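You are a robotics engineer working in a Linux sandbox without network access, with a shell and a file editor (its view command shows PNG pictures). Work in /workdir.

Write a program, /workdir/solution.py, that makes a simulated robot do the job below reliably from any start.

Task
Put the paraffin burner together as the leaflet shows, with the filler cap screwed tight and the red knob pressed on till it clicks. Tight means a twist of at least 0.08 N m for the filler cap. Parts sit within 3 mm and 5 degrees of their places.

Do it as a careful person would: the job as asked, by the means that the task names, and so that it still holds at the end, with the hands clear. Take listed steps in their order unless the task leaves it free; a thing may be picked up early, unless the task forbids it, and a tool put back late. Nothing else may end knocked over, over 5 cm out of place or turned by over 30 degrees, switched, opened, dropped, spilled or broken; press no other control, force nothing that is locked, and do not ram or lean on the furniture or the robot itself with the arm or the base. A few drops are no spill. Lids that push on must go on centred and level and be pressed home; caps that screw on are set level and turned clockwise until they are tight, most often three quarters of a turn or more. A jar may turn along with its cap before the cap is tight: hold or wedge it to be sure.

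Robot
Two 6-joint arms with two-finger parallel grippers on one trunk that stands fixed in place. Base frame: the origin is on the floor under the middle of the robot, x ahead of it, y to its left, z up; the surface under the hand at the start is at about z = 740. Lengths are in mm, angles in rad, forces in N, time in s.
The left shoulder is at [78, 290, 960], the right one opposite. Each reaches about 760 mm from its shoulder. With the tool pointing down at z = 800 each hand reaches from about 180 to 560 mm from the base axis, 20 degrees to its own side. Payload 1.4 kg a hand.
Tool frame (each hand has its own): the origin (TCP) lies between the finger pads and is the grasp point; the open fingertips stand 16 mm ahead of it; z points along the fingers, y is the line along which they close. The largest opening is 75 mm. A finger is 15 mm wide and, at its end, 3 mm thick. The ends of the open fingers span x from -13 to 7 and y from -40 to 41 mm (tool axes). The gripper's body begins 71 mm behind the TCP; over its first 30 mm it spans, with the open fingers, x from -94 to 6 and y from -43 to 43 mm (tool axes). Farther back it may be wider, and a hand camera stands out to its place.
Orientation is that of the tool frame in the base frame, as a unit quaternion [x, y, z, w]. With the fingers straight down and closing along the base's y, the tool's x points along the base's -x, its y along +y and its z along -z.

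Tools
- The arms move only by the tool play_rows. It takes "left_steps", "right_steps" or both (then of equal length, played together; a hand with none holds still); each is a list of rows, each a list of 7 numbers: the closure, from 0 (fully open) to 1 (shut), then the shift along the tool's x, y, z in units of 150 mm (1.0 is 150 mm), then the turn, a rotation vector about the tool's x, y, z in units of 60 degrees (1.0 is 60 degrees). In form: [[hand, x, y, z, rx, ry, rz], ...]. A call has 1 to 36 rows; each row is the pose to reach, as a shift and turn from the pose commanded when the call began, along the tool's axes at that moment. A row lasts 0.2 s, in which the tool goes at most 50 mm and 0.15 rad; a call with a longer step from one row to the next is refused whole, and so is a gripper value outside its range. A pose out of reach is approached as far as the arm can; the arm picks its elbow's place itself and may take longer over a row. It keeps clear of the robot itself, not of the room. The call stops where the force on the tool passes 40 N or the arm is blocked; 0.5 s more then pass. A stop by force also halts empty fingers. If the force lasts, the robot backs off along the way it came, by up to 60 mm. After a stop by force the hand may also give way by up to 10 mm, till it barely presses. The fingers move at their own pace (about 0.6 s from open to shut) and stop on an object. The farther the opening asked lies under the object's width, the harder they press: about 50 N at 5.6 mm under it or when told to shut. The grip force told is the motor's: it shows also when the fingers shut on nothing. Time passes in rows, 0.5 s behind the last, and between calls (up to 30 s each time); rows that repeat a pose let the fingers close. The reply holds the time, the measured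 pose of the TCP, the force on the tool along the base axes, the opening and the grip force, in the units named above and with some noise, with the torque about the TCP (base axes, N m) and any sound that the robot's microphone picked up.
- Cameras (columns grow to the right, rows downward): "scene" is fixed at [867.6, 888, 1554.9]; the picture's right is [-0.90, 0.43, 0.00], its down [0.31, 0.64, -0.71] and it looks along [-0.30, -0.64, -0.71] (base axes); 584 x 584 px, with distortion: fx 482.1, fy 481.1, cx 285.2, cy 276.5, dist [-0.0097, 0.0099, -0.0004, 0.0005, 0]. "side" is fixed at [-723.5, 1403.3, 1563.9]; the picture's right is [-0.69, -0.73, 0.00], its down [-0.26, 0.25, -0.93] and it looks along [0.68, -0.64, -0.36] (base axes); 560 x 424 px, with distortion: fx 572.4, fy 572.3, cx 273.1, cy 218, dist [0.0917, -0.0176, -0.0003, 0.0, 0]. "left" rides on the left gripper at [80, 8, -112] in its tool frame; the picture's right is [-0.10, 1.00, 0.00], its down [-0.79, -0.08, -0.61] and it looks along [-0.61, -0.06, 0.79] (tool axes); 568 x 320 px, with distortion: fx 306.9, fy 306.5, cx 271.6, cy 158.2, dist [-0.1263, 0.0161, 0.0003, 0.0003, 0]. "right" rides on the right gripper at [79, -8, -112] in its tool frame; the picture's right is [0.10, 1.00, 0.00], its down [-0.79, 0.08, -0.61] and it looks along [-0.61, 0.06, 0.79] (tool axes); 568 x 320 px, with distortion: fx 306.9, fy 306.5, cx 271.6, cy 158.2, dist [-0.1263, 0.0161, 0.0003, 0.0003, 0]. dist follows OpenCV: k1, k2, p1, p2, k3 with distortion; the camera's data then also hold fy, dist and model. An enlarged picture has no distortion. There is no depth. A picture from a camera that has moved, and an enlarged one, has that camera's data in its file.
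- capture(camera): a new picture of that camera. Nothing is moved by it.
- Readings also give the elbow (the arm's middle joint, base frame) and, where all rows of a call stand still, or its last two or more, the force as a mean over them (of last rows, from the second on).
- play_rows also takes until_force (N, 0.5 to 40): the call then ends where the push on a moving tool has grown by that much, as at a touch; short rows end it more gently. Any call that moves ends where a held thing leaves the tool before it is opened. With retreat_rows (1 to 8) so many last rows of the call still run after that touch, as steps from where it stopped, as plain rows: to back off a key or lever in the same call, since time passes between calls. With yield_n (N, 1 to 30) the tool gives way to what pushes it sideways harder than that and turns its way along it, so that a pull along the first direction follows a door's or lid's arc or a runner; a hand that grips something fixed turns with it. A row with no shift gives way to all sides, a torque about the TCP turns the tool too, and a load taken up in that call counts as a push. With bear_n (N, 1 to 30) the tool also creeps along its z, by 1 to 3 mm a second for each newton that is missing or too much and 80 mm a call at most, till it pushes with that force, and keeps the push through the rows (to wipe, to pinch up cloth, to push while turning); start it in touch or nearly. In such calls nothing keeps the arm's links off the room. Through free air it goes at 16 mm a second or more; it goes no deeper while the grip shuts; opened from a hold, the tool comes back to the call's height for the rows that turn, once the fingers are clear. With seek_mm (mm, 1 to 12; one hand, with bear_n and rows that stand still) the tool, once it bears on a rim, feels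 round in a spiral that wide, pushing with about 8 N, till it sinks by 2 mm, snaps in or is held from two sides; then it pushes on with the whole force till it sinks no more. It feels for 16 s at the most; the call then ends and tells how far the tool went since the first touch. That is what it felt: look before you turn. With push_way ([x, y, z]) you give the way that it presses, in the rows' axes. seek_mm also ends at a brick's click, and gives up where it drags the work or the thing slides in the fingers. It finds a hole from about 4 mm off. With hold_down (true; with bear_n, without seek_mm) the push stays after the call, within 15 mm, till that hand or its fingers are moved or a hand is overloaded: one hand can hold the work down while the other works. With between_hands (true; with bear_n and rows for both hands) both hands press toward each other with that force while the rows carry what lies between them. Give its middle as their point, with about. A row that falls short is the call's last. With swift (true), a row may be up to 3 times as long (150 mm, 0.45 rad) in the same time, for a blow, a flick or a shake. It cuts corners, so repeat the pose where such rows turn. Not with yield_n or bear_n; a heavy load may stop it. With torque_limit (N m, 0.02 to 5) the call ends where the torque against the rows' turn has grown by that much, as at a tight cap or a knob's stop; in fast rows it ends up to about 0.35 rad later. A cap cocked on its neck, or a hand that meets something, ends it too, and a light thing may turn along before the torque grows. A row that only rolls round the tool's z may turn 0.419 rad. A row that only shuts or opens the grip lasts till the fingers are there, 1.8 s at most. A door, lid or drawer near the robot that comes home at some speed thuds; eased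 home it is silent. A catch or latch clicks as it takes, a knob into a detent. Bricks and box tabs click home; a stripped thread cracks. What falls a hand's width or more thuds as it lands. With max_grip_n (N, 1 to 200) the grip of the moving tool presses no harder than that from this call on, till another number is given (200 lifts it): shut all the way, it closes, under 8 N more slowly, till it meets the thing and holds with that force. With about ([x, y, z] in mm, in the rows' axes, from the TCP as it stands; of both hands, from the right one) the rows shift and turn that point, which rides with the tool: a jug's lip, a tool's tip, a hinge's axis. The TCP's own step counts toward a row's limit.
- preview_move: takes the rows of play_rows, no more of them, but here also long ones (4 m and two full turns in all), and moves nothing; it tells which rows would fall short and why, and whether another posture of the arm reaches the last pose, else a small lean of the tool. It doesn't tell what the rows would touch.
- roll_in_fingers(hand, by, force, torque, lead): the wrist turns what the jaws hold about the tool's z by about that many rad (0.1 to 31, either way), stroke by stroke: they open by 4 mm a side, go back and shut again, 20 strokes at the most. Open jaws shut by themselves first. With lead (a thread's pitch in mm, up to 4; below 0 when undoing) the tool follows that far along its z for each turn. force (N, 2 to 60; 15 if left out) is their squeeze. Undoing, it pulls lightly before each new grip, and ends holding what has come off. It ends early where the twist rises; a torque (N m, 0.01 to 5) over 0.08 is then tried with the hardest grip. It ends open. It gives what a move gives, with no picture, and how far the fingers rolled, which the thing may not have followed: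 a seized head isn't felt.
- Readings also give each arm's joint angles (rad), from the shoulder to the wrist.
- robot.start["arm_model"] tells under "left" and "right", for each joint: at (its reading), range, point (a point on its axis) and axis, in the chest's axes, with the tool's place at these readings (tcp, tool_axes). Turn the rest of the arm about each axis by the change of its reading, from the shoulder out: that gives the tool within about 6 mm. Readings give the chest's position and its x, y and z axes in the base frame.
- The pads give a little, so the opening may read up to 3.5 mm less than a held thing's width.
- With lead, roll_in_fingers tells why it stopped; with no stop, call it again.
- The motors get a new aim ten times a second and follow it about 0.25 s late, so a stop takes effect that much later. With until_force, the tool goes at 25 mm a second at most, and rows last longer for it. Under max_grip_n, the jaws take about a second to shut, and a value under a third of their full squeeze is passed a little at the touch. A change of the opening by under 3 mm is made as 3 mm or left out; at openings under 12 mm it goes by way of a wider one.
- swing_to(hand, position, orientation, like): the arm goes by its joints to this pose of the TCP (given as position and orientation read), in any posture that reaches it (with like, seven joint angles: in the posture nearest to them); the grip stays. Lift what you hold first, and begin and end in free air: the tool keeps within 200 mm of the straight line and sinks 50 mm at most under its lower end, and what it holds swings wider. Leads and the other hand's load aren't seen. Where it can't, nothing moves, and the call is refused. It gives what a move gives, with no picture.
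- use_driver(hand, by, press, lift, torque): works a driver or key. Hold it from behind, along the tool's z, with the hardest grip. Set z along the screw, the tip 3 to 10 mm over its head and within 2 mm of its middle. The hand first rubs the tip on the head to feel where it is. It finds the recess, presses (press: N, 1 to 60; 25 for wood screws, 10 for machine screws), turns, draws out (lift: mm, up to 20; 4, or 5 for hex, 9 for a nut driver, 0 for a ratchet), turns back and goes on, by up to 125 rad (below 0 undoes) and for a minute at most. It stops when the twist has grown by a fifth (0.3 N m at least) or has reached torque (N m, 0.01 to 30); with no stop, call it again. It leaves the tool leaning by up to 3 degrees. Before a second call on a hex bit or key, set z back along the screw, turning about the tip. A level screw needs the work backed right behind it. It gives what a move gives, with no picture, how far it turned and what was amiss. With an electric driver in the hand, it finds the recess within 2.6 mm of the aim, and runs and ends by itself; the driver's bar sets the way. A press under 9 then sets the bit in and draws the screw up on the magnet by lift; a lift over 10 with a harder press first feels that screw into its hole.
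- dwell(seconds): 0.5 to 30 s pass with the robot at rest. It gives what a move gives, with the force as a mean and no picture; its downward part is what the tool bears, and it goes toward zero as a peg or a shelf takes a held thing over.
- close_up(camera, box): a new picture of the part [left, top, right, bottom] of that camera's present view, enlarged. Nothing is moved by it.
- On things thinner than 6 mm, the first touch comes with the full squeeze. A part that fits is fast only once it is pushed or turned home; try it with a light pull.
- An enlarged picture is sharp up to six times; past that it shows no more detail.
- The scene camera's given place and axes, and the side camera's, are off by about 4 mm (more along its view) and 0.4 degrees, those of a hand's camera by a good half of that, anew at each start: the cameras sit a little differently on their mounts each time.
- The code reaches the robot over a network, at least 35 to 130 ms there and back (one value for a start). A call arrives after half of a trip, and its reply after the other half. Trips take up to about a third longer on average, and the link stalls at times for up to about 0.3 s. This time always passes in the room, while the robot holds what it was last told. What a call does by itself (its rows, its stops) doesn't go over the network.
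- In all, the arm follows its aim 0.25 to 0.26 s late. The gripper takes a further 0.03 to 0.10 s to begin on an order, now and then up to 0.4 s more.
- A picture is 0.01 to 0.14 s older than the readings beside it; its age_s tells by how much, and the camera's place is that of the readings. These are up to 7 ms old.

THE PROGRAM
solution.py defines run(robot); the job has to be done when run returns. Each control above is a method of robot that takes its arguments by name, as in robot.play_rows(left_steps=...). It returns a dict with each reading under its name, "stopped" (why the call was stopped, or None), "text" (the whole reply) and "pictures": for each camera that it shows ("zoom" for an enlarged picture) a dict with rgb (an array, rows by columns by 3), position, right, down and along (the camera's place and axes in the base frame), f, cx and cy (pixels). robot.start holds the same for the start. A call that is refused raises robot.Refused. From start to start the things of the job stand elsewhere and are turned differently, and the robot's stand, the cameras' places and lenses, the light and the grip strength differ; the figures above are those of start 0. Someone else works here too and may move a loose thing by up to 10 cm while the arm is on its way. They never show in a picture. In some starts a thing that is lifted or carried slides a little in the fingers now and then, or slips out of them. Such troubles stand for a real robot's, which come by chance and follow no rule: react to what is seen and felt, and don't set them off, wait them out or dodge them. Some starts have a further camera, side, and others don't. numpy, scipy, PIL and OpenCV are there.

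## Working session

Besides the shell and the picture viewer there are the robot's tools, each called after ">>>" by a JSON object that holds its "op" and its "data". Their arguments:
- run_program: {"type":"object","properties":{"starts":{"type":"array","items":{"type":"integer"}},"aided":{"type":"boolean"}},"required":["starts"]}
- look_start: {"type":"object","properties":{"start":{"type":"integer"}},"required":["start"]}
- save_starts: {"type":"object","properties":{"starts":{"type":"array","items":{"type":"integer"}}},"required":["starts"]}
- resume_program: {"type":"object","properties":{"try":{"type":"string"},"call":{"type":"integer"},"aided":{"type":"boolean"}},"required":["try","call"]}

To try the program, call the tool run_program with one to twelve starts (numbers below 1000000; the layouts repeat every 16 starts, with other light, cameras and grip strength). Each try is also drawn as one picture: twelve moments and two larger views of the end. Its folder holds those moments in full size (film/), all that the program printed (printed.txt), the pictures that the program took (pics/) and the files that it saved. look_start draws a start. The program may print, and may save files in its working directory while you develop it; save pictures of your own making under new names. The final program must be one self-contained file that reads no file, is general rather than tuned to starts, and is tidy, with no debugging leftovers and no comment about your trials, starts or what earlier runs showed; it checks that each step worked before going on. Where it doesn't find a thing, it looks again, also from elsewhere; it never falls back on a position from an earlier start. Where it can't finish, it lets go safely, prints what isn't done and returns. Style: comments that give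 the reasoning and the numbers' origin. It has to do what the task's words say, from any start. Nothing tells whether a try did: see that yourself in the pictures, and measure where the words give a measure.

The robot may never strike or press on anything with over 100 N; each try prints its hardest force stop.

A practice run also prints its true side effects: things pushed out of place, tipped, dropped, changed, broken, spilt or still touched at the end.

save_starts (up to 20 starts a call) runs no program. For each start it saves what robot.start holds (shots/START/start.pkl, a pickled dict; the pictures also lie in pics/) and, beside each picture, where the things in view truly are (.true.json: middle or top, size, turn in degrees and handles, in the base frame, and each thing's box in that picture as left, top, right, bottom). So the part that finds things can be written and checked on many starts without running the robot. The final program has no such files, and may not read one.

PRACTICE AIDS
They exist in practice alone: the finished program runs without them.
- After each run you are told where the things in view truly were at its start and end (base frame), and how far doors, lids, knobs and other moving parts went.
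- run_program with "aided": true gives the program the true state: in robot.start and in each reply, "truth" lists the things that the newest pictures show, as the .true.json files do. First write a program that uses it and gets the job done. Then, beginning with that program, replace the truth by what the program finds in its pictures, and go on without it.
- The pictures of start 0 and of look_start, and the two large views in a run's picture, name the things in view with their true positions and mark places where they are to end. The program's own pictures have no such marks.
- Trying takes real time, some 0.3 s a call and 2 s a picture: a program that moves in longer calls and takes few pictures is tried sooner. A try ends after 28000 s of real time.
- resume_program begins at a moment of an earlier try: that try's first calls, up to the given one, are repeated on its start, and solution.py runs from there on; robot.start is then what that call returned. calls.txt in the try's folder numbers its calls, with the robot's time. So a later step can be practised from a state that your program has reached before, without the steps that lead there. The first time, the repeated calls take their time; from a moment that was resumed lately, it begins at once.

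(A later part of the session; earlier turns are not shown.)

```bash
cd /workdir && cat src/h_hands.py
```

```text
# ---------------------------------------------------------------- taking and setting down

class Hands(Lookout):
    """Choosing grips, picking parts up and setting them down."""
    DETOUR = 7.0      # the cost of handling a part twice
    SQUEEZE = 40.0    # N; with less, a push of 10 N beside the pads turns a part in them
    PUSHES = (0, 0, 1, 2, 4, 7, 12, 18, 24, 30, 36)   # N; the task gives up to about 25 for a push fit, and friction takes some

    def placing(self, arm, part, hold, T, lift, opening, skip, any_turn=False):
        """The least risky way to have a part, held so, stand at T and be raised by lift: its cost and the part's pose."""
        if part.round or any_turn:
            turns = [pose(T[:3, 3], yawed(arm.bearing(T[:3, 3]) + swing - facing(inv(hold)))) for swing in SWINGS]
        else:
            turns = [T @ pose(R=yawed(np.radians(a))) for a in FINS]
        best, body = (np.inf, None), hand_balls(opening)
        for P in turns:
            G = P @ inv(hold)
            # Swung aside or leaning far, the hand sees less of the work and the wrist gives more.
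            cost = 0.8 * wrap(facing(G) - arm.bearing(G[:3, 3])) ** 2 + (pitch_of(G) - 0.15) ** 2
            if cost < best[0]:
                cost += self.room.risk(arm, [G, raised(G, lift)] + [backed(G, d) for d in (12, 25, 40, 55)], body, skip)
                best = min(best, (cost, P), key=lambda choice: choice[0])
        return best

    def seat(self, part):
        return self.tank.T @ pose(part.seat)

    def over(self, part):
        """How far above its seat a part passes 20 mm over what is round the seat."""
        solids = self.tank.shape.solids
        near = np.linalg.norm(solids[:, :2] - part.seat[:2], axis=1) - solids[:, 6] < part.corners[-1, 0] + 5
        return (solids[near, 2] + solids[near, 5]).max() + 20 - part.seat[2]

    def lift(self, part, T):
        """How far a part at T has to rise to be free of the table, the holder or the burner."""
        x, y, z = apply(inv(self.seat(part)), T[:3, 3])
        return max(self.over(part) - z, 25) if np.hypot(x, y) < 15 else 25 if part.slot is None else 40

    def taking(self, arm, part, hold, T):
        part.T, now = T, part.T
        cost, P = self.placing(arm, part, hold, T, self.lift(part, T), part.opening, [])
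        part.T = now
        return cost + (part.wariness("take", arm, hold) if T is now else 0), P

    def mounting(self, arm, part, hold):
        """A leaning hand counts against it once more: pressing down drives such a hand outward."""
        cost, P = self.placing(arm, part, hold, self.seat(part), self.over(part), part.ajar, [part])
        return cost + 3 * pitch_of(inv(hold)) ** 2 + part.wariness("mount", arm, hold), P

    def ways(self, part):
        """All pairs of an arm and a hold, and what it costs to mount a part with each."""
        ways = [(arm, hold) for arm in self.arms for hold in part.holds()]
        return ways, np.array([self.mounting(arm, part, hold)[0] for arm, hold in ways])

    def spots(self, part):
        """Free places on the table, among the things that stand on it and in easy reach of both arms."""
        points = lattice([500, 500, 0], 30) + [350, 100, self.calibration.table]
        room = self.room.distances(points + 20 * UP, 0, [part])[2:].min(0) - part.corners[-1, 0]
        edge = (points[:, :2] @ self.room.rim[:, :2].T + self.room.rim[:, 2]).max(1)
        reach = np.array([np.linalg.norm(points[:, :2] - arm.chain.base[:2], axis=1) for arm in self.arms])
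        scores = 1000 - np.abs(reach - 400).max(0) + 2 * np.minimum(room, 100)
        return [pose(points[k]) for k in peaks(scores * (room > 30) * (edge < -10 - part.corners[-1, 0]), points, 60, 12)]

    def relays(self, part, ways, mounts):
        """Spots to stand a part on, each with the cost of taking it anew there and mounting it."""
        good = np.flatnonzero(mounts < mounts.min() + 3)
        return [(self.DETOUR + min((self.taking(ways[k][0], part, ways[k][1], S)[0] + mounts[k] for k in good), default=np.inf), S)
                for S in self.spots(part)]

    def plan(self, parts):
        """The handiest of some like parts, and the arm and hold to take it with: to its seat or to the other arm."""
        ways, mounts = self.ways(parts[0])
        takes = np.array([[self.taking(arm, part, hold, part.T)[0] for arm, hold in ways] for part in parts])
        n, k = np.unravel_index(np.argmin(takes + mounts), takes.shape)
        cost, part, way = takes[n, k] + mounts[k], parts[n], ways[k]
        direct = cost
        if cost > min(takes.min() + mounts.min() + self.DETOUR, 30):
            nearest = parts[np.argmin(takes.min(1))]
            firsts = list(zip(takes[parts.index(nearest)], ways))
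            firsts += [(self.taking(arm, nearest, hold, nearest.T)[0] + self.DETOUR, (arm, hold))
                       for arm in self.arms for hold in nearest.far_holds()]
            for onward, S in self.relays(nearest, ways, mounts):
                for first, (arm, hold) in sorted(firsts, key=lambda each: each[0])[:6]:
                    total = first + onward + (self.standing(arm, nearest, hold, S)[0] if first + onward < cost else 0)
                    if total < cost:
                        cost, part, way = total, nearest, (arm, hold)
        say("plan", part.name, cost, way[0].name, np.degrees(pitch_of(inv(way[1]))), 'direct' if cost == direct else 'relay', "takes", takes.min(), "mounts", mounts.min(), 'direct', direct)
        if cost == np.inf:
            raise Trouble("no hand can bring the %s to its place" % part.name)
        return part, *way

    def standing(self, arm, part, hold, S):
        return self.placing(arm, part, hold, S, 25, part.opening, [part], any_turn=True)

    def back_off(self, arm, distance):
        """Draw a hand straight back, as far as its reach allows."""
        for T in (backed(arm.T, d) for d in np.arange(distance, 0, -10)):
            if arm.margin(T) > 0.01:
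                return arm.go(T)

    def moved_away(self, thing):
        whole = self.holder if thing in self.legs and thing.slot is not None else thing
        whole.lose(whole.T[:3, 3])
        for leg in self.legs:
            if whole is self.holder and leg.slot is not None:
                leg.T = None
        raise Trouble("the %s isn't where it was" % whole.name)

    def review(self, arm, part):
        """Make sure that what stood near a part still stands there, as far as it shows."""
        wide = self.look(arm)
        for thing in [self.holder] + self.parts:
            if thing.T is not None and thing is not part and not (thing in self.legs and thing.slot is not None):
                others, wide.hiders = wide.hiders, {each: T for each, T in wide.hiders.items() if each is not thing}
                shown = len(wide.edges(thing.shape, thing.T, 4.0)[0]) / (len(wide.edges(thing.shape, thing.T, 4.0, True)[0]) + 1)
                clear = wide.unhidden(thing.outline(thing.T)).mean()
                wide.hiders = others
                if np.linalg.norm(thing.T[:3, 3] - part.T[:3, 3]) < 150 + thing.size and shown * clear > 0.75:
                    T = self.measure(arm, thing, thing.T, 20)
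                    self.moved_away(thing) if T is None else self.found(thing, T)

    def close_in(self, arm, part, hold):
        """Bring the open fingers round a part by sight, from 55 mm off, and shut them."""
        sightings = 0
        for near in (False, True, True, True):
            seen = self.measure(arm, part, part.T, 5 if near else 10)
            if seen is not None:
                part.T, sightings = seen, sightings + 1
            elif near and not sightings:
                break
            G = pose(apply(part.T, part.grip), level(part.T)[:3, :3]) @ pose(-part.grip) @ inv(hold)
            say("grasp miss", twist_between(G, arm.T) * [1, 1, 1, 57, 57, 57])
            if not near:
                arm.approach(raised(G, 8))
            elif (np.abs(twist_between(G, arm.T)[:3]) < [2.5, 1.5, 2.5]).all():
                break
            arm.settle(G, 1.0)
        if sightings:
            arm.fingers(0, max_grip_n=self.SQUEEZE)
            say("width", arm.width, arm.reply[arm.name + "_grasp_force"], twist_between(G, arm.T) * [1, 1, 1, 57, 57, 57])
        if not part.fills(arm.width) or not sightings:
            arm.fingers(part.opening)
            self.back_off(arm, 55)
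            self.moved_away(part)

    def take(self, arm, part, hold):
        """Pick a standing part up."""
        seen = None
        self.park(self.room.other(arm))
        for swing in (0, 0.7, -0.7):
            if seen is None and self.face(arm, apply(part.T, part.grip), swing, 0.2, 220 + part.size, [part]):
                seen = self.measure(arm, part, part.T, 20)
        if seen is None:
            self.moved_away(part)
        part.T = seen
        self.review(arm, part)
        cost, P = self.taking(arm, part, hold, part.T)
        if cost == np.inf or not self.travel(arm, backed(P @ inv(hold), 55), part.opening):
            raise part.snag("take", arm, hold, "there is no way to the " + part.name)
        part.T = P
        self.close_in(arm, part, hold)
        # The pads centre the part and stand it square to themselves.
        hold, lift = inv(arm.T) @ part.T, self.lift(part, part.T)
        point = apply(hold, part.grip) * [1, 0, 1]
        R = rot(np.cross(hold[:3, 1], [0, np.sign(hold[1, 1]), 0])) @ hold[:3, :3]
        arm.load, arm.hold, part.T, part.slot = part, pose(point - R @ part.grip, R), None, None
        arm.go(raised(arm.T, lift), lag=arm.lag, stride=6.0)
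        self.check_load(arm)

    def check_load(self, arm):
        """Give a part up for lost when the fingers have shut on nothing."""
        part = arm.load
        if part and not part.fills(arm.width):
            arm.load = None
            part.lose(arm.T[:3, 3])
            raise Trouble("the %s slipped out of the fingers" % part.name)

    def lower(self, arm, S, error, most):
        """Lower a held part along the upright through S till it is there or stuck; tells how far above S it stays.

        error takes the readings to the truth; most gives the hardest push (N) at each height. The arm gives 4 to 12 mm
        for each newton, and not just downward. So each short step aims at the upright itself, and a push is laid on top
        of it, only where the part sticks, as what the joints give under a force straight down.
        """
        def height():
            self.check_load(arm)
            rel = inv(S) @ error @ arm.T @ arm.hold
            say('    at', rel[:3, 3], 'tilt', np.degrees(rel[:2, 2]), 'push', self.PUSHES[stuck], 'F', arm.force, 'dq', arm.lag * 1000, 'w', arm.width)
            return rel[2, 3]

        stuck = 0
        z = height()
        while z > 0.5 and stuck < len(self.PUSHES) and self.PUSHES[stuck] <= most(z):
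            step = min(10.0 if most(z) > 10 else 4.5, z + 2) + 3 * (stuck == 1)
            T = inv(error) @ raised(S, z - step) @ inv(arm.hold)
            # Led round in a circle, the joints and the rim stop sticking, and the chamfer can do its work.
            circle = [pose([*around(1 + min(stuck, 5), a), 0]) @ T for a in range(0, 720, 45)] if stuck > 1 else []
            arm.go(*circle, T, lag=arm.trim + arm.yielding(self.PUSHES[stuck]), stride=6 if stuck else 3)
            before, z = z, height()
            stuck = stuck + 1 if before - z < 1 else max(stuck - (before - z > 0.7 * step), 0)
        return z

    def let_go(self, arm):
        """Ease off, open and draw back; tells where the part was left."""
        part, P = arm.load, arm.T @ arm.hold
        arm.go(arm.T)
        arm.fingers(part.ajar)
        arm.load = None
        self.back_off(arm, 55)
        return P

    def set_down(self, arm, spots, dearest=np.inf):
        """Stand what a hand holds on the best of some spots, given with the costs that follow; False if none will do."""
        part, other = arm.load, self.room.other(arm)
        choices = [(onward + cost, P) for onward, S in spots if onward < dearest
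                   for cost, P in [self.standing(arm, part, arm.hold, S)] if onward + cost < dearest]
        for cost, S in sorted(choices, key=lambda choice: choice[0]):
            say("set down at", S[:2, 3], cost, dearest)
            if self.travel(arm, raised(S, 30) @ inv(arm.hold)):
                self.check_load(arm)
                self.face(other, apply(arm.T @ arm.hold, part.middle), 0, 0.6, 300)
                self.sight_load(arm, part)
                arm.approach(raised(S, 16) @ inv(arm.hold))
                arm.settle(raised(S, 8) @ inv(arm.hold), 1.0)
                # The table's height is known to about 3 mm.
                self.lower(arm, raised(S, -4), np.eye(4), lambda z: 2 * (z > 7))
                self.found(part, level(self.let_go(arm)))
                return True
        return False

    def find_load(self, views, part, tool, hold, reach):
        """A held part's pose in views, given the tool's and the last known hold; it may have slid or turned since."""
        cov = spread([3, 1.5, 3], [0.7, 3], 0.01 if part.round else 1.0, part.grip)
        fit = locate(views, part.shape, tool @ hold, reach, cov)
        if fit.support < 0.4:
            turns = [pose(part.grip) @ pose(R=rot(a * hold[1, :3])) @ pose(-part.grip) for a in np.arange(-0.7, 0.71, 0.05)]
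            cov = spread([10, 1.5, 10], [0.7, 20], 0.01 if part.round else 1.0, part.grip)
            turned = locate(views, part.shape, tool @ hold, np.maximum(reach, [16, 0, 16]), cov, turns, 1.3, 6)
            fit = turned if turned.support > max(fit.support + 0.1, 0.38) else fit
        return fit

    def sight_load(self, arm, part):
        """Measure how a part lies in the fingers: by the hand's own camera, and for its lean by the other's too."""
        P = arm.T @ arm.hold
        views = [self.look(each, part.outline(P), 16) for each in (arm, self.room.other(arm))]
        for view in views:
            view.hiders.pop(part)
        own = self.find_load(views[:1], part, arm.T, arm.hold, [8, 2, 8])
        far = locate(views[1:], part.shape, own.T, 16, spread(10, 2, 0.01 if part.round else 1.0, part.grip), grain=1.4)
        if far.support > 0.3:
            views[1].T = pose(apply(own.T, part.grip) - apply(far.T, part.grip)) @ views[1].T
            own = refine(views, part.shape, own.T, own.T, spread([3, 1.5, 3], [0.7, 3], 0.01 if part.round else 1.0, part.grip))
        note("load " + part.name, views, [(part.shape, own.T)], own.support, own.count, far.support, twist_between(P, own.T) * [1, 1, 1, 57, 57, 57])
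        if own.support > 0.3:
            arm.hold = inv(arm.T) @ own.T
```

```bash
cd /workdir && cat src/i_job.py exp/dbg.py; cat rep.py lg.sh mk.sh; ls runs 2>/dev/null | tail -20; ls
```

```text
# ---------------------------------------------------------------- the job

class Job(Hands):
    """Putting the parts onto the tank: one hand brings a part, the other one watches from the side."""

    def check_tank(self, arm):
        """Measure the tank anew: it is light, and someone may have moved it."""
        for each, swing in ((arm, 0), (arm, 0.6), (arm, -0.6), (self.room.other(arm), 0)):
            if self.face(each, apply(self.tank.T, [0, 0, 60]), swing, 0.5, 330, [self.tank]) and self.sight_tank(each):
                return
        raise Trouble("the tank doesn't show")

    def anchored(self, arm, points, pivot, turn=0.0):
        """A view of these points, its camera placed by the tank in it; what the arm reads wrong then drops out."""
        view = self.look(arm, points, 12)
        view.hiders.pop(self.tank)
        fit = locate([view], self.tank.shape, self.tank.T, 12, spread(2.5, 0.3, 0.5 + 57 * turn, pivot), spins(0.03, turn), 1.0)
        DBG['anchor'] = DBG.get('anchor', [])[-3:] + [fit.support, fit.count, apply(fit.T, pivot) - apply(self.tank.T, pivot)]
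        if fit.support < 0.25 or fit.count < 60:
            note("no tank", [view], [(self.tank.shape, fit.T)], *DBG['anchor'][-3:])
            return None
        view.error = self.tank.T @ inv(fit.T)
        view.T, view.hiders[self.tank] = view.error @ view.T, self.tank.T
        return view

    def mouth(self, part):
        return apply(self.tank.T, [*part.seat[:2], part.mouth + 4])

    def sight(self, arm, part, reach):
        """See a held part against the tank from two sides; gives what takes its pose as read to the true one."""
        self.check_load(arm)
        other, pivot, radius = self.room.other(arm), np.r_[part.seat[:2], part.mouth], part.corners[-1, 0] + 6
        below = apply(self.tank.T, [pivot + [*around(radius, a), z] for a in (0, 90, 180, 270) for z in (0, -25)])
        points = np.vstack([part.outline(arm.T @ arm.hold), below])
        views = own, _ = [self.anchored(each, points, pivot) for each in (arm, other)]
        if not own:
            # A hand that leans far looks over the tank; the other one then has to see both sides.
            self.sight_load(arm, part)
            swing = wrap(facing(other.T) - other.bearing(self.mouth(part)))
            if self.face(other, self.mouth(part), -0.8 * np.sign(swing), 0.5, 230):
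                views.append(self.anchored(other, points, pivot))
        views = [view for view in views if view]
        if not views:
            raise Trouble("the tank isn't where it was")
        for view in views:
            view.hiders.pop(part)
        tool = own.error @ arm.T if own else arm.T
        fit = self.find_load(views, part, tool, arm.hold, [reach, 2 if own else reach, reach])
        rel = inv(self.tank.T) @ fit.T
        note('sight ' + part.name, views, [(self.tank.shape, self.tank.T), (part.shape, fit.T)], *DBG['anchor'], '| part', fit.support, fit.count, 'dhold', twist_between(arm.hold, inv(tool) @ fit.T) * [1, 1, 1, 57, 57, 57])
        say('    off', rel[:3, 3] - pivot, 'tilt', np.degrees(rel[:2, 2]), 'sd', np.sqrt(np.diag(fit.cov)) * [1, 1, 1, 57, 57, 57] if fit.count else None)
        if fit.support < 0.2:
            raise Trouble("the %s doesn't show in the fingers" % part.name)
        arm.hold = inv(tool) @ fit.T if own else arm.hold
        return fit.T @ inv(arm.T @ arm.hold)

    def align(self, arm, part, S):
        """Bring a held part upright and right over the mouth of its seat; gives the error of the readings there."""
        H, planned = raised(S, part.mouth - part.seat[2] + 6), arm.hold
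        error = self.sight(arm, part, 10)
        if np.linalg.norm(twist_between(planned, arm.hold)[3:]) > 0.12:
            raise Trouble("the %s has turned in the fingers" % part.name)
        arm.approach(inv(error) @ raised(H, 8) @ inv(arm.hold))
        for _ in range(3):
            arm.settle(inv(error) @ H @ inv(arm.hold), 0.7)
            expected, error = error @ arm.T @ arm.hold, self.sight(arm, part, 5)
            miss = twist_between(expected, error @ arm.T @ arm.hold)
            # The tightest fits, wick and collar, are still led in from 1 mm off.
            if np.hypot(*miss[:2]) < 1.0 and np.linalg.norm(miss[3:6 - part.round]) < 0.02:
                break
        arm.settle(inv(error) @ raised(H, -2) @ inv(arm.hold), 0.5)
        return error

    def insert(self, arm, part, S, error):
        """Lower an aligned part into its seat and press it home; False if it won't go."""
        if part.shape is KNOB:
            # Its spring begins right in the mouth. Pushed hard, the arm reads too low, so only the click tells.
            self.lower(arm, S, error, lambda z: 2)
            T = arm.T
            for push in self.PUSHES[4:]:
                if not arm.clicked:
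                    arm.go(T, lag=arm.yielding(push), stride=6)
                    self.check_load(arm)
                    say('    press', push, (inv(S) @ error @ arm.T @ arm.hold)[:3, 3], arm.force)
            return arm.clicked
        thread = 5.0 if part.shape is CAP else 0      # the cap stops where its thread begins
        home, depth = raised(S, thread), part.mouth - part.seat[2] - thread
        for aside in (1.0, 1.5, np.inf):
            # A part that still stands on the rim is never forced; one that is nearly home needs no more than a nudge.
            if self.lower(arm, home, error, lambda z: 7 if z > depth - 4 else 24 if z > 2.5 else 2) > 3:
                return False
            # It may have slid in the fingers instead of going in, and the play of stacked parts adds up to nearly 3 mm.
            error = self.sight(arm, part, 6)
            x, y, z = (inv(home) @ error @ arm.T @ arm.hold)[:3, 3]
            if z < 2.0 and np.hypot(x, y) < aside:
                return True
            if z < 2.0:
                arm.settle(inv(error) @ raised(home, 3) @ inv(arm.hold), 0.7)
        return False

    def mount(self, arm, part):
        """Put the part in a hand onto the burner."""
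        other = self.room.other(arm)
        self.check_tank(other)
        cost, S = self.mounting(arm, part, arm.hold)
        if cost == np.inf or not self.travel(arm, raised(S, self.over(part)) @ inv(arm.hold)):
            raise part.snag("mount", arm, arm.hold, "there is no way to bring the %s to its place" % part.name)
        self.check_load(arm)
        # The other camera tells most when it looks square to this one's heading.
        swing = wrap(facing(arm.T) - other.chain.side * np.pi / 2 - other.bearing(self.mouth(part)))
        self.face(other, self.mouth(part), np.clip(swing, -0.6, 0.6), 0.5, 230)
        hover, arm.clicked = arm.T, False
        try:
            if not self.insert(arm, part, S, self.align(arm, part, S)):
                raise Trouble("the %s won't go into its place" % part.name)
        except Trouble as trouble:
            arm.go(raised(arm.T, hover[2, 3] - arm.T[2, 3]), stride=6.0)
            raise part.snag("mount", arm, arm.hold, trouble)
        self.let_go(arm)
        part.T, part.placed = self.seat(part), True

    def stroke(self, part):
        """The arm and the poses for the longest clockwise stroke on the cap; the more upright the hand, the better."""
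        swings, body, choices = np.radians(np.arange(120, -121, -10)), hand_balls(part.opening), []
        for arm in self.arms:
            for pitch in PITCHES:
                poses = [pinch(apply(part.T, part.grip), arm.bearing(part.T[:3, 3]) + swing, pitch, False) for swing in swings]
                free = [self.room.risk(arm, [G, backed(G, 25), backed(G, 55)], body) < 14 for G in poses]
                choices += [(len(run) - 10 * abs(pitch) - part.wariness("take", arm, inv(poses[0])), arm, poses[run[0]:run[-1] + 1])
                            for run in np.split(np.arange(len(free)), np.flatnonzero(np.diff(free)) + 1) if free[run[0]] and len(run) > 3]
        if not choices:
            raise Trouble("there is no room to turn the filler cap")
        return max(choices, key=lambda choice: choice[0])[1:]

    def screw(self, part):
        """Turn the cap clockwise, 10 degrees at a time, till it is tight.

        The joints' friction is as large as the 0.08 N m that are asked, so the twist reading has to pass 0.2. Or the
        other hand sees the tank turn along: that takes a twist of 0.2 or more, as the tank has to drag the arm with it.
        """
        self.check_tank(max(self.arms, key=lambda arm: np.linalg.norm(arm.T[:3, 3] - self.seat(part)[:3, 3])))
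        part.T, part.missing = raised(self.seat(part), 3), False      # halfway down the thread
        arm, poses = self.stroke(part)
        other, hold = self.room.other(arm), inv(pinch(part.grip, 0, pitch_of(poses[0]), False))
        say("screw", arm.name, np.degrees(pitch_of(poses[0])), len(poses))
        if not self.travel(arm, backed(poses[0], 55), part.opening):
            raise part.snag("take", arm, hold, "there is no way to the filler cap")
        self.face(other, apply(self.tank.T, [0, 0, 60]), 0, 0.5, 400, [self.tank])
        if self.room.gaps(arm, [arm.joints(G) for G in poses], arm.body())[-1].min() < 15:
            self.park(other)
        part.T = poses[0] @ hold
        self.close_in(arm, part, hold)
        centre = apply(part.T, part.grip)
        centre[2] = apply(self.seat(part), part.grip)[2] + 2
        poses = [pinch(centre, facing(G), pitch_of(G), False) for G in poses]
        points, pivot = self.tank.outline(self.tank.T), [0, 0, 60]
        start, twists = self.anchored(other, points, pivot), []

        def tight(G):
            arm.go(G, lag=arm.yielding(4))
            twists.append(arm.reply[arm.name + "_moment"][2])
            say('  turn', len(twists), arm.T[:3, 3] - G[:3, 3], 'M', arm.reply[arm.name + '_moment'], 'F', arm.force, 'dq', arm.lag * 1000, 'w', arm.width)
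            if not part.fills(arm.width):
                raise Trouble("the fingers came off the filler cap")
            if start and (twists[-1] > 0.12 or len(twists) % 3 == 0):
                now = self.anchored(other, points, pivot, 0.15)
                say('     tank turned', now and np.degrees(heading_of((now.error @ inv(start.error))[:, 0])), DBG['anchor'][-3:])
                if now and heading_of((now.error @ inv(start.error))[:, 0]) > 0.035:
                    return True
            return len(twists) > 1 and min(twists[-2:]) > 0.2 or len(twists) > 130      # the thread takes 75 steps

        try:
            while not any(tight(G) for G in poses[1:]):
                arm.go(arm.T)
                arm.fingers(part.ajar)
                arm.go(*poses[::-1])
                arm.fingers(0)
        finally:
            arm.go(arm.T)
            arm.fingers(part.opening)
            self.back_off(arm, 55)
            self.check_tank(other)
            part.T = self.seat(part)

    def inspect(self, part):
        """Where a part lies that was let go of on its seat, as both hands see it; None if it doesn't show."""
        S = self.seat(part)
        points = np.vstack([part.outline(raised(S, height)) for height in (-15, 10)])
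        views = [view for view in (self.anchored(arm, points, part.seat) for arm in self.arms) if view]
        for view in views:
            view.hiders.pop(part)
        leans = [pose(R=rot(w)) for w in lattice([0.14, 0.14, 0], 0.07)]
        fit = locate(views, part.shape, S, [3, 3, 8], spread([2, 2, 8], 2, 0.01 if part.round else 1))
        if fit.support < 0.35:
            fit = locate(views, part.shape, raised(S, 10), [8, 8, 22], spread([5, 5, 15], 8, 0.01 if part.round else 1), leans, 1.3, 6)
        rel = inv(S) @ fit.T
        if views: note('after ' + part.name, views, [(self.tank.shape, self.tank.T), (part.shape, fit.T)], fit.support, fit.count, rel[:3, 3], np.degrees(rel[:2, 2]))
        say('TRUTH', truth_rel(self.robot, part))
        return fit.T if fit.support >= 0.35 else None

    def finish(self, part):
        """Check that a part is down on its seat, which leaves it under 3 mm of play, and the cap right down its thread."""
        if part.shape is CAP:
            self.screw(part)
        T = self.inspect(part)
        miss = np.zeros(6) if T is None else twist_between(self.seat(part), T)
        if miss[2] > (1.2 if part.shape is CAP else 2.2) or np.hypot(*miss[:2]) > 3.5 or np.hypot(*miss[3:5]) > np.radians(4):
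            part.T, part.placed = T, part.shape is CAP
            raise Trouble("the %s isn't home" % part.name)
        self.tank.shape += part.shape.at(*part.seat + miss[:3] * [1, 1, 0])
        part.T, part.done = None, True

    def step(self, part):
        """One move toward having a part in its place."""
        if part.placed:
            return self.finish(part)
        for arm in self.arms:
            self.check_load(arm)
            if arm.load:
                direct, (ways, mounts) = self.mounting(arm, part, arm.hold)[0], self.ways(part)
                if direct < mounts.min() + self.DETOUR + 3 or not self.set_down(arm, self.relays(part, ways, mounts), direct):
                    self.mount(arm, part)
                return
        if part.T is None or any(thing.last is not None for thing in self.room.things):
            for arm in self.arms:
                self.back_off(arm, self.calibration.table + 200 - arm.T[2, 3])
            self.search()
        like = [each for each in self.parts if each.shape is part.shape and each.T is not None]
        if not like:
            raise Trouble("the %s is nowhere to be seen" % part.name)
        source, arm, hold = self.plan(like)
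        for name in ("T", "slot", "missing", "last"):       # any leg will do for any socket
            vars(source)[name], vars(part)[name] = vars(part)[name], vars(source)[name]
        self.take(arm, part, hold)

    def assemble(self):
        self.calibrate()
        self.search()
        for part in self.parts:
            if part is self.legs[0]:
                # The far legs first, so that no hand has to reach over one.
                base = min((arm.chain.base for arm in self.arms), key=lambda base: np.linalg.norm(base - self.tank.T[:3, 3]))
                seats = sorted((leg.seat for leg in self.legs), key=lambda seat: -np.linalg.norm(apply(self.tank.T, seat) - base))
                for leg, seat in zip(self.legs, seats):
                    leg.seat = seat
            troubles = 0
            for _ in range(30):
                try:
                    self.step(part)
                except Trouble as trouble:
                    troubles += 4 if "nowhere" in str(trouble) else 1
                    print("At the %s: %s." % (part.name, trouble))
                    say("TROUBLE", part.name, trouble)
                if part.done or troubles > 8:
                    break
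            if not part.done:
                return

    def withdraw(self):
        """Stand down whatever is still held and take the hands away."""
        for arm in self.arms:
            try:
                if arm.load:
                    self.set_down(arm, [(0, S) for S in self.spots(arm.load)])
                self.park(arm)
            except Trouble as trouble:
                print("On leaving: %s." % trouble)


def run(robot):
    job = Job(robot)
    try:
        job.assemble()
    except Trouble as trouble:
        print("Given up: %s." % trouble)
    job.withdraw()
    left = [part.name for part in job.parts if not part.done]
    print("Not in place: %s." % ", ".join(left) if left else "The burner is put together.")


# ---- dev only
import pickle, time
np.set_printoptions(precision=2, suppress=True, linewidth=200)
LOG = open('log.txt', 'w')
DBG = dict(n=0, t0=time.time(), robot=None, notes=[])
def say(*a):
    print('[%5.0f|%4.0f %4.0f]' % (DBG.get('time', 0), time.time() - DBG['t0'], time.process_time()), *[np.round(x, 2) if isinstance(x, (float, np.floating)) else x for x in a], flush=True, file=LOG)
def note(tag, views, items, *rest):
    DBG['n'] += 1
    say('#%d' % DBG['n'], tag, *rest)
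    ims = []
    for view in views:
        im = (255 * (view.rgb[:, :, ::-1] / 255.) ** .7).astype(np.uint8)
        im[view.free == 0] = im[view.free == 0] // 2 + np.array([40, 0, 0], np.uint8)
        im = cv2.resize(im, None, fx=1.5, fy=1.5, interpolation=cv2.INTER_CUBIC)
        saved = view.hiders
        for k, (shape, T) in enumerate(items):
            view.hiders = {t: P for t, P in saved.items() if t.shape is not shape}
            for u, v in (view.edges(shape, T, 2.0)[1] + .5) * 1.5 - .5:
                cv2.circle(im, (int(round(u * 4)), int(round(v * 4))), 3, [(255, 0, 255), (0, 255, 255), (255, 255, 0)][k % 3], -1, cv2.LINE_AA, 2)
        view.hiders = saved
        ims.append(im[::-1, ::-1] if im.shape[0] < im.shape[1] else im)
    im = np.ascontiguousarray(np.hstack(ims))
    cv2.putText(im, '%d %s' % (DBG['n'], tag), (5, 20), 0, .6, (0, 0, 255), 2)
    cv2.imwrite('n%03d.jpg' % DBG['n'], im, [cv2.IMWRITE_JPEG_QUALITY, 88])
    rec = dict(tag=tag, items=[(vars(s), T) for s, T in items], rest=rest,
               views=[dict(T=v.T, q=getattr(v, 'readings', None), arm=getattr(getattr(v, 'arm', None), 'name', None), f=v.f, c=v.c, rgb=cv2.imencode('.png', v.rgb)[1], free=cv2.imencode('.png', v.free)[1], hiders=[(t.name, vars(t.shape), P) for t, P in v.hiders.items()]) for v in views])
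    pickle.dump(rec, open('n%03d.pkl' % DBG['n'], 'wb'))
_read = Arm.read
def _logged(self, reply):
    _read(self, reply)
    DBG['time'] = reply['time']
    if time.time() - DBG['t0'] > 6500 and not DBG.get('over'):
        DBG['over'] = True
        raise SystemExit('dev time limit')
    if 'truth' in reply: DBG['truth'] = reply['truth']
    extra = [l for l in reply['text'].split('\n') if l and not l.startswith(('left_', 'right_', 'time', 'chest', 'left joints', 'right joints'))]
    if extra and reply['time'] > 0: say('  REPLY', self.name, extra)
Arm.read = _logged
NAMES = {'knob': 'wick knob', 'filler cap': 'filler cap', 'wick': 'burner wick', 'collar': 'burner collar', 'narrow tube': 'narrow flame tube', 'wide tube': 'wide flame tube', 'jacket': 'burner jacket', 'spreader': 'flame spreader', 'leg': 'burner leg', 'pot stand': 'pot stand', 'tank': 'paraffin burner tank', 'leg holder': 'leg holder'}
def tpose(t): return pose([t["centre"][0], t["centre"][1], t["foot_top_z"][0]], yawed(np.radians(t["yaw"] + (30 if "tank" in t["name"] or "stand" in t["name"] else 0))))
def from_truth(job, truth):
    left = list(truth)
    for thing in job.room.things:
        for t in left:
            if t['name'] == NAMES.get(thing.name):
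                thing.T = tpose(t); left.remove(t); break
def truth_now(robot):
    r = robot.capture(camera='scene')
    return r.get('truth', [])
def truth_rel(robot, part):
    if 'truth' not in robot.start: return None
    tr = truth_now(robot); K = [tpose(t) for t in tr if 'tank' in t['name']]
    if not K: return None
    c = [(apply(inv(K[0]), [t['centre'][0], t['centre'][1], t['foot_top_z'][0]]) - part.seat, t.get('tilt')) for t in tr if t['name'] == NAMES[part.name]]
    return min(c, key=lambda p: np.linalg.norm(p[0]), default=None), 'tank', K[0][:2, 3], round(np.degrees(heading_of(K[0][:, 0])))

_run = run
def run(robot):
    import cProfile, pstats, resource
    prof = cProfile.Profile()
    try:
        prof.runcall(_run, robot) if PROFILE else _run(robot)
    finally:
        say('END rss', resource.getrusage(resource.RUSAGE_SELF).ru_maxrss // 1024)
        pickle.dump(DBG.get('sightings'), open('sightings.pkl', 'wb'))
        if PROFILE: prof.dump_stats('prof.out')
PROFILE = True
def rep(f,*pairs):
    p='/workdir/'+f; s=open(p).read()
    for a,b in zip(pairs[::2],pairs[1::2]):
        assert s.count(a)==1,(f,s.count(a),a)
        s=s.replace(a,b)
    open(p,'w').write(s)
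def between(f,a,b,new):
    p='/workdir/'+f; s=open(p).read(); i=s.index(a); j=s.index(b,i) if b else len(s)
    open(p,'w').write(s[:i]+new+s[j:])
#!/bin/sh
# usage: lg.sh RUN pattern [width] [from sim time] [to]
awk -F'[[|]' -v a=${4:-0} -v b=${5:-99999} '$2+0>=a && $2+0<=b' /workdir/runs/$1/log.txt | grep -E "$2" | sed 's/np.float64//g; s/array//g; s/  */ /g; s/\[ /[/g; s/|[ 0-9]*\]/]/; s/ dq \[.*//; s/ \[0, 0.*, \([-0-9]*, [-0-9]*\)\]/ [\1]/' | cut -c1-${3:-170}
#!/bin/sh
# usage: mk.sh extra files...   (library first)
cd /workdir
cat src/*.py "$@" > solution.py
python3 -m py_compile solution.py && rm -rf __pycache__
015_start32
015_start34
015_start39
015_start42
016_start48
016_start49
016_start50
016_start51
016_start53
016_start54
016_start55
016_start57
017_start48
017_start57
018_start48
018_start57
019_start101
019_start105
019_start97
019_start99
dev.py
exp
ins.py
layouts.pkl
lg.sh
mk.sh
pics
rep.py
runs
sheet.py
shots
show.py
solution.py
src
src_bak1
src_v1
src_v2
src_v3
start0
v
```

```bash
cd /workdir && cp -r src src_bak2 && for s in 97 99 105; do echo == $s; ./lg.sh 019_start$s "TROUBLE|after|plan " 190; done
```

```text
== 97
[328] plan knob 6.38 left 36.0 direct takes 3.6 mounts 0.73 direct 6.38
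[441] #32 after knob 0.49 185 [-0.3 0.04 0.13] [0.35 -0.52]
[441] plan filler cap 5.33 left 10.0 direct takes 3.55 mounts 1.47 direct 5.33
[629] #45 after filler cap 0.45 265 [-0.14 0.13 4.71] [-0.07 -0.33]
[629] TROUBLE filler cap the filler cap isn't home
[711] #50 after filler cap 0.41 264 [0.11 0.44 3.35] [-0.81 -0.35]
[711] TROUBLE filler cap the filler cap isn't home
[791] #55 after filler cap 0.41 264 [-0.08 0.51 2.32] [-0.24 -0.54]
[791] TROUBLE filler cap the filler cap isn't home
[859] #60 after filler cap 0.41 264 [-0.1 0.25 2.32] [0.04 -0.6 ]
[859] TROUBLE filler cap the filler cap isn't home
[925] #65 after filler cap 0.4 265 [0.22 1.18 0.58] [-0.68 -0.46]
[925] plan wick 3.46 left 36.0 direct takes 0.89 mounts 0.92 direct 3.46
[1077] #74 after wick 0.56 301 [-0.53 0.08 -0.22] [0.4 0.07]
[1077] plan collar 4.35 left 0.0 direct takes 2.83 mounts 1.49 direct 4.35
[1191] #84 after collar 0.5 543 [-0.69 0.65 -0.08] [-0.01 -0.38]
[1191] plan narrow tube 3.26 left 44.0 direct takes 0.69 mounts 0.12 direct 3.26
[1308] #94 after narrow tube 0.46 295 [0.25 -0.04 -0. ] [-0.02 -0.06]
[1308] plan wide tube 2.86 left 36.0 direct takes 1.23 mounts 0.49 direct 2.86
[1400] TROUBLE wide tube the wide tube doesn't show in the fingers
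[1431] TROUBLE wide tube the wide tube doesn't show in the fingers
[1464] TROUBLE wide tube the wide tube doesn't show in the fingers
[1503] plan wide tube 4.75 right 52.0 direct takes 0.68 mounts 3.5 direct 4.75
[1647] #123 after wide tube 0.4 378 [1.27 -0.31 -2.88] [0.01 -0.8 ]
[1647] plan jacket 6.77 right 52.0 direct takes 2.28 mounts 1.16 direct 6.77
[1820] #136 after jacket 0.4 318 [-0.44 -0.09 0.49] [-0.38 0.05]
[1820] plan spreader 19.39 right 52.0 direct takes 12.7 mounts 2.97 direct 19.39
[1956] #146 after spreader 0.54 157 [0.03 -0.15 -0.71] [-0.08 -0.07]
[1956] plan leg 8.86 right 10.0 relay takes 0.81 mounts 0.34 direct inf
[2033] plan leg 1.02 left 10.0 direct takes 0.68 mounts 0.34 direct 1.02
[2146] #160 after leg 0.44 295 [0.11 1.83 -0.95] [0.19 0.14]
[2146] plan leg 3.05 right 36.0 direct takes 0.84 mounts 0.21 direct 3.05
[2256] #168 after leg 0.59 268 [0.23 -0.19 0.07] [0.05 0.12]
[2256] plan leg 4.01 right 44.0 direct takes 0.88 mounts 0.11 direct 4.01
[2382] #177 after leg 0.63 260 [-0.15 0.26 0.42] [0.11 0.04]
[2382] plan pot stand 9.85 left 36.0 direct takes 7.64 mounts 0.46 direct 9.85
[2476] TROUBLE pot stand the pot stand doesn't show in the fingers
[2503] TROUBLE pot stand the pot stand doesn't show in the fingers
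[2531] TROUBLE pot stand the pot stand doesn't show in the fingers
[2559] TROUBLE pot stand the pot stand doesn't show in the fingers
[2629] plan pot stand 10.93 right 44.0 direct takes 6.89 mounts 2.35 direct 10.93
[2794] #200 after pot stand 0.3 2215 [0.81 0.54 0.88] [-0.28 0.11]
== 99
[477] plan knob 5.24 left -12.0 direct takes 3.52 mounts 0.63 direct 5.24
[593] #36 after knob 0.5 179 [0.02 -0.06 0.18] [-0.11 -0.23]
[593] plan filler cap 6.43 left -12.0 direct takes 4.3 mounts 1.47 direct 6.43
[639] TROUBLE filler cap the filler cap isn't where it was
[692] plan filler cap 6.67 left -12.0 direct takes 4.36 mounts 1.47 direct 6.67
[717] TROUBLE filler cap the filler cap isn't where it was
[770] plan filler cap 6.36 left -12.0 direct takes 4.3 mounts 1.47 direct 6.36
[1076] #58 after filler cap 0.46 254 [0.11 0.08 0.01] [-0.34 -0.05]
[1076] plan wick 2.45 left 20.0 direct takes 1.19 mounts 0.88 direct 2.45
[1178] #67 after wick 0.52 317 [0.25 0.31 0.23] [0.34 -0.12]
[1178] plan collar 7.14 left -25.0 direct takes 3.44 mounts 1.53 direct 7.14
[1336] #82 after collar 0.53 537 [0.01 1.01 -0.09] [-0.31 0.1 ]
[1336] plan narrow tube 6.54 left 60.0 direct takes 2.12 mounts 0.1 direct 6.54
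[1454] #92 after narrow tube 0.86 101 [0.23 -0.16 0.15] [0.23 0.08]
[1454] plan wide tube 1.28 left 10.0 direct takes 0.93 mounts 0.35 direct 1.28
[1592] #101 after wide tube 0.56 389 [0.65 0.51 0.15] [-0.32 0.03]
[1592] plan jacket 2.41 left 10.0 direct takes 1.39 mounts 1.02 direct 2.41
[1730] #110 after jacket 0.55 371 [0.5 0.36 0.53] [-0.02 -0.04]
[1730] plan spreader 5.79 left 0.0 direct takes 2.95 mounts 2.84 direct 5.79
[1856] #118 after spreader 0.58 191 [0.06 -0.08 -0.22] [0.07 0.02]
[1856] plan leg 1.29 left 20.0 direct takes 0.84 mounts 0.14 direct 1.29
[1954] #126 after leg 0.63 280 [0.49 0.01 -0.19] [-0.22 0.12]
[1954] plan leg 1.79 left 28.0 direct takes 0.89 mounts 0.15 direct 1.79
[2070] TROUBLE leg the leg won't go into its place
[2125] TROUBLE leg the leg won't go into its place
[2262] TROUBLE leg the leg won't go into its place
[2397] TROUBLE leg the leg won't go into its place
[2469] plan leg 8.82 left 10.0 direct takes 0.68 mounts 8.15 direct 8.82
[2590] #158 after leg 0.75 277 [-0.47 0.06 -0.4 ] [0.04 0.09]
[2590] plan leg 2.72 left 36.0 direct takes 1.1 mounts 0.11 direct 2.72
[2751] TROUBLE leg the leg won't go into its place
[2798] #173 after leg 0.66 259 [0.01 -0.13 -0.23] [0.04 0.15]
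[2798] plan pot stand 5.88 left 0.0 direct takes 4.44 mounts 0.4 direct 5.88
[2935] #184 after pot stand 0.22 1741 [0.24 0.51 -0.31] [-0.12 -0.04]
== 105
[427] plan knob 5.54 left 28.0 direct takes 3.24 mounts 1.67 direct 5.54
[537] #38 after knob 0.54 211 [0.01 -0.01 0.08] [-0.03 -0.26]
[537] plan filler cap 5.38 left 10.0 direct takes 3.59 mounts 1.79 direct 5.38
[851] #52 after filler cap 0.5 257 [-0.09 0.17 0.16] [0.5 -0.77]
[851] plan wick 2.31 left 20.0 direct takes 0.87 mounts 1.37 direct 2.31
[959] #60 after wick 0.52 326 [0.02 0.02 0.02] [0.02 0.19]
[959] plan collar 31.97 right 58.0 relay takes inf mounts 2.39 direct inf
[1055] plan collar 5.78 left 20.0 direct takes 3.13 mounts 2.39 direct 5.78
[1166] #76 after collar 0.48 565 [1.4 0.32 -0.18] [-0.07 -0.3 ]
[1166] plan narrow tube 1.33 left 20.0 direct takes 0.69 mounts 0.6 direct 1.33
[1265] #85 after narrow tube 0.5 276 [0.18 -0.23 -0.01] [-0.3 -0.55]
[1265] plan wide tube 2.05 left 28.0 direct takes 0.79 mounts 1.21 direct 2.05
[1368] #95 after wide tube 0.41 441 [0.28 -0.47 -0.12] [-0.26 -0.22]
[1368] plan jacket 13.18 right 52.0 relay takes 2.28 mounts 1.84 direct 17.2
[1441] plan jacket 3.33 left 28.0 direct takes 1.38 mounts 1.84 direct 3.33
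[1604] #112 after jacket 0.52 389 [-0.16 -1.22 0.45] [-0.24 0.3 ]
[1604] plan spreader 8.98 left 28.0 direct takes 4.16 mounts 4.37 direct 8.98
[1724] #125 after spreader 0.48 169 [-0.83 -0.3 -0.71] [-0.29 -0.31]
[1724] plan leg 3.21 left 36.0 direct takes 0.92 mounts 2.28 direct 3.21
[1872] #141 after leg 0.48 237 [0.19 -1.31 2.98] [-0.07 0.2 ]
[1872] TROUBLE leg the leg isn't home
[1872] plan leg 3.37 left 44.0 direct takes 0.91 mounts 2.16 direct 3.37
[2052] TROUBLE leg the leg won't go into its place
[2180] TROUBLE leg the leg won't go into its place
[2353] TROUBLE leg the leg won't go into its place
[2532] TROUBLE leg the leg won't go into its place
```

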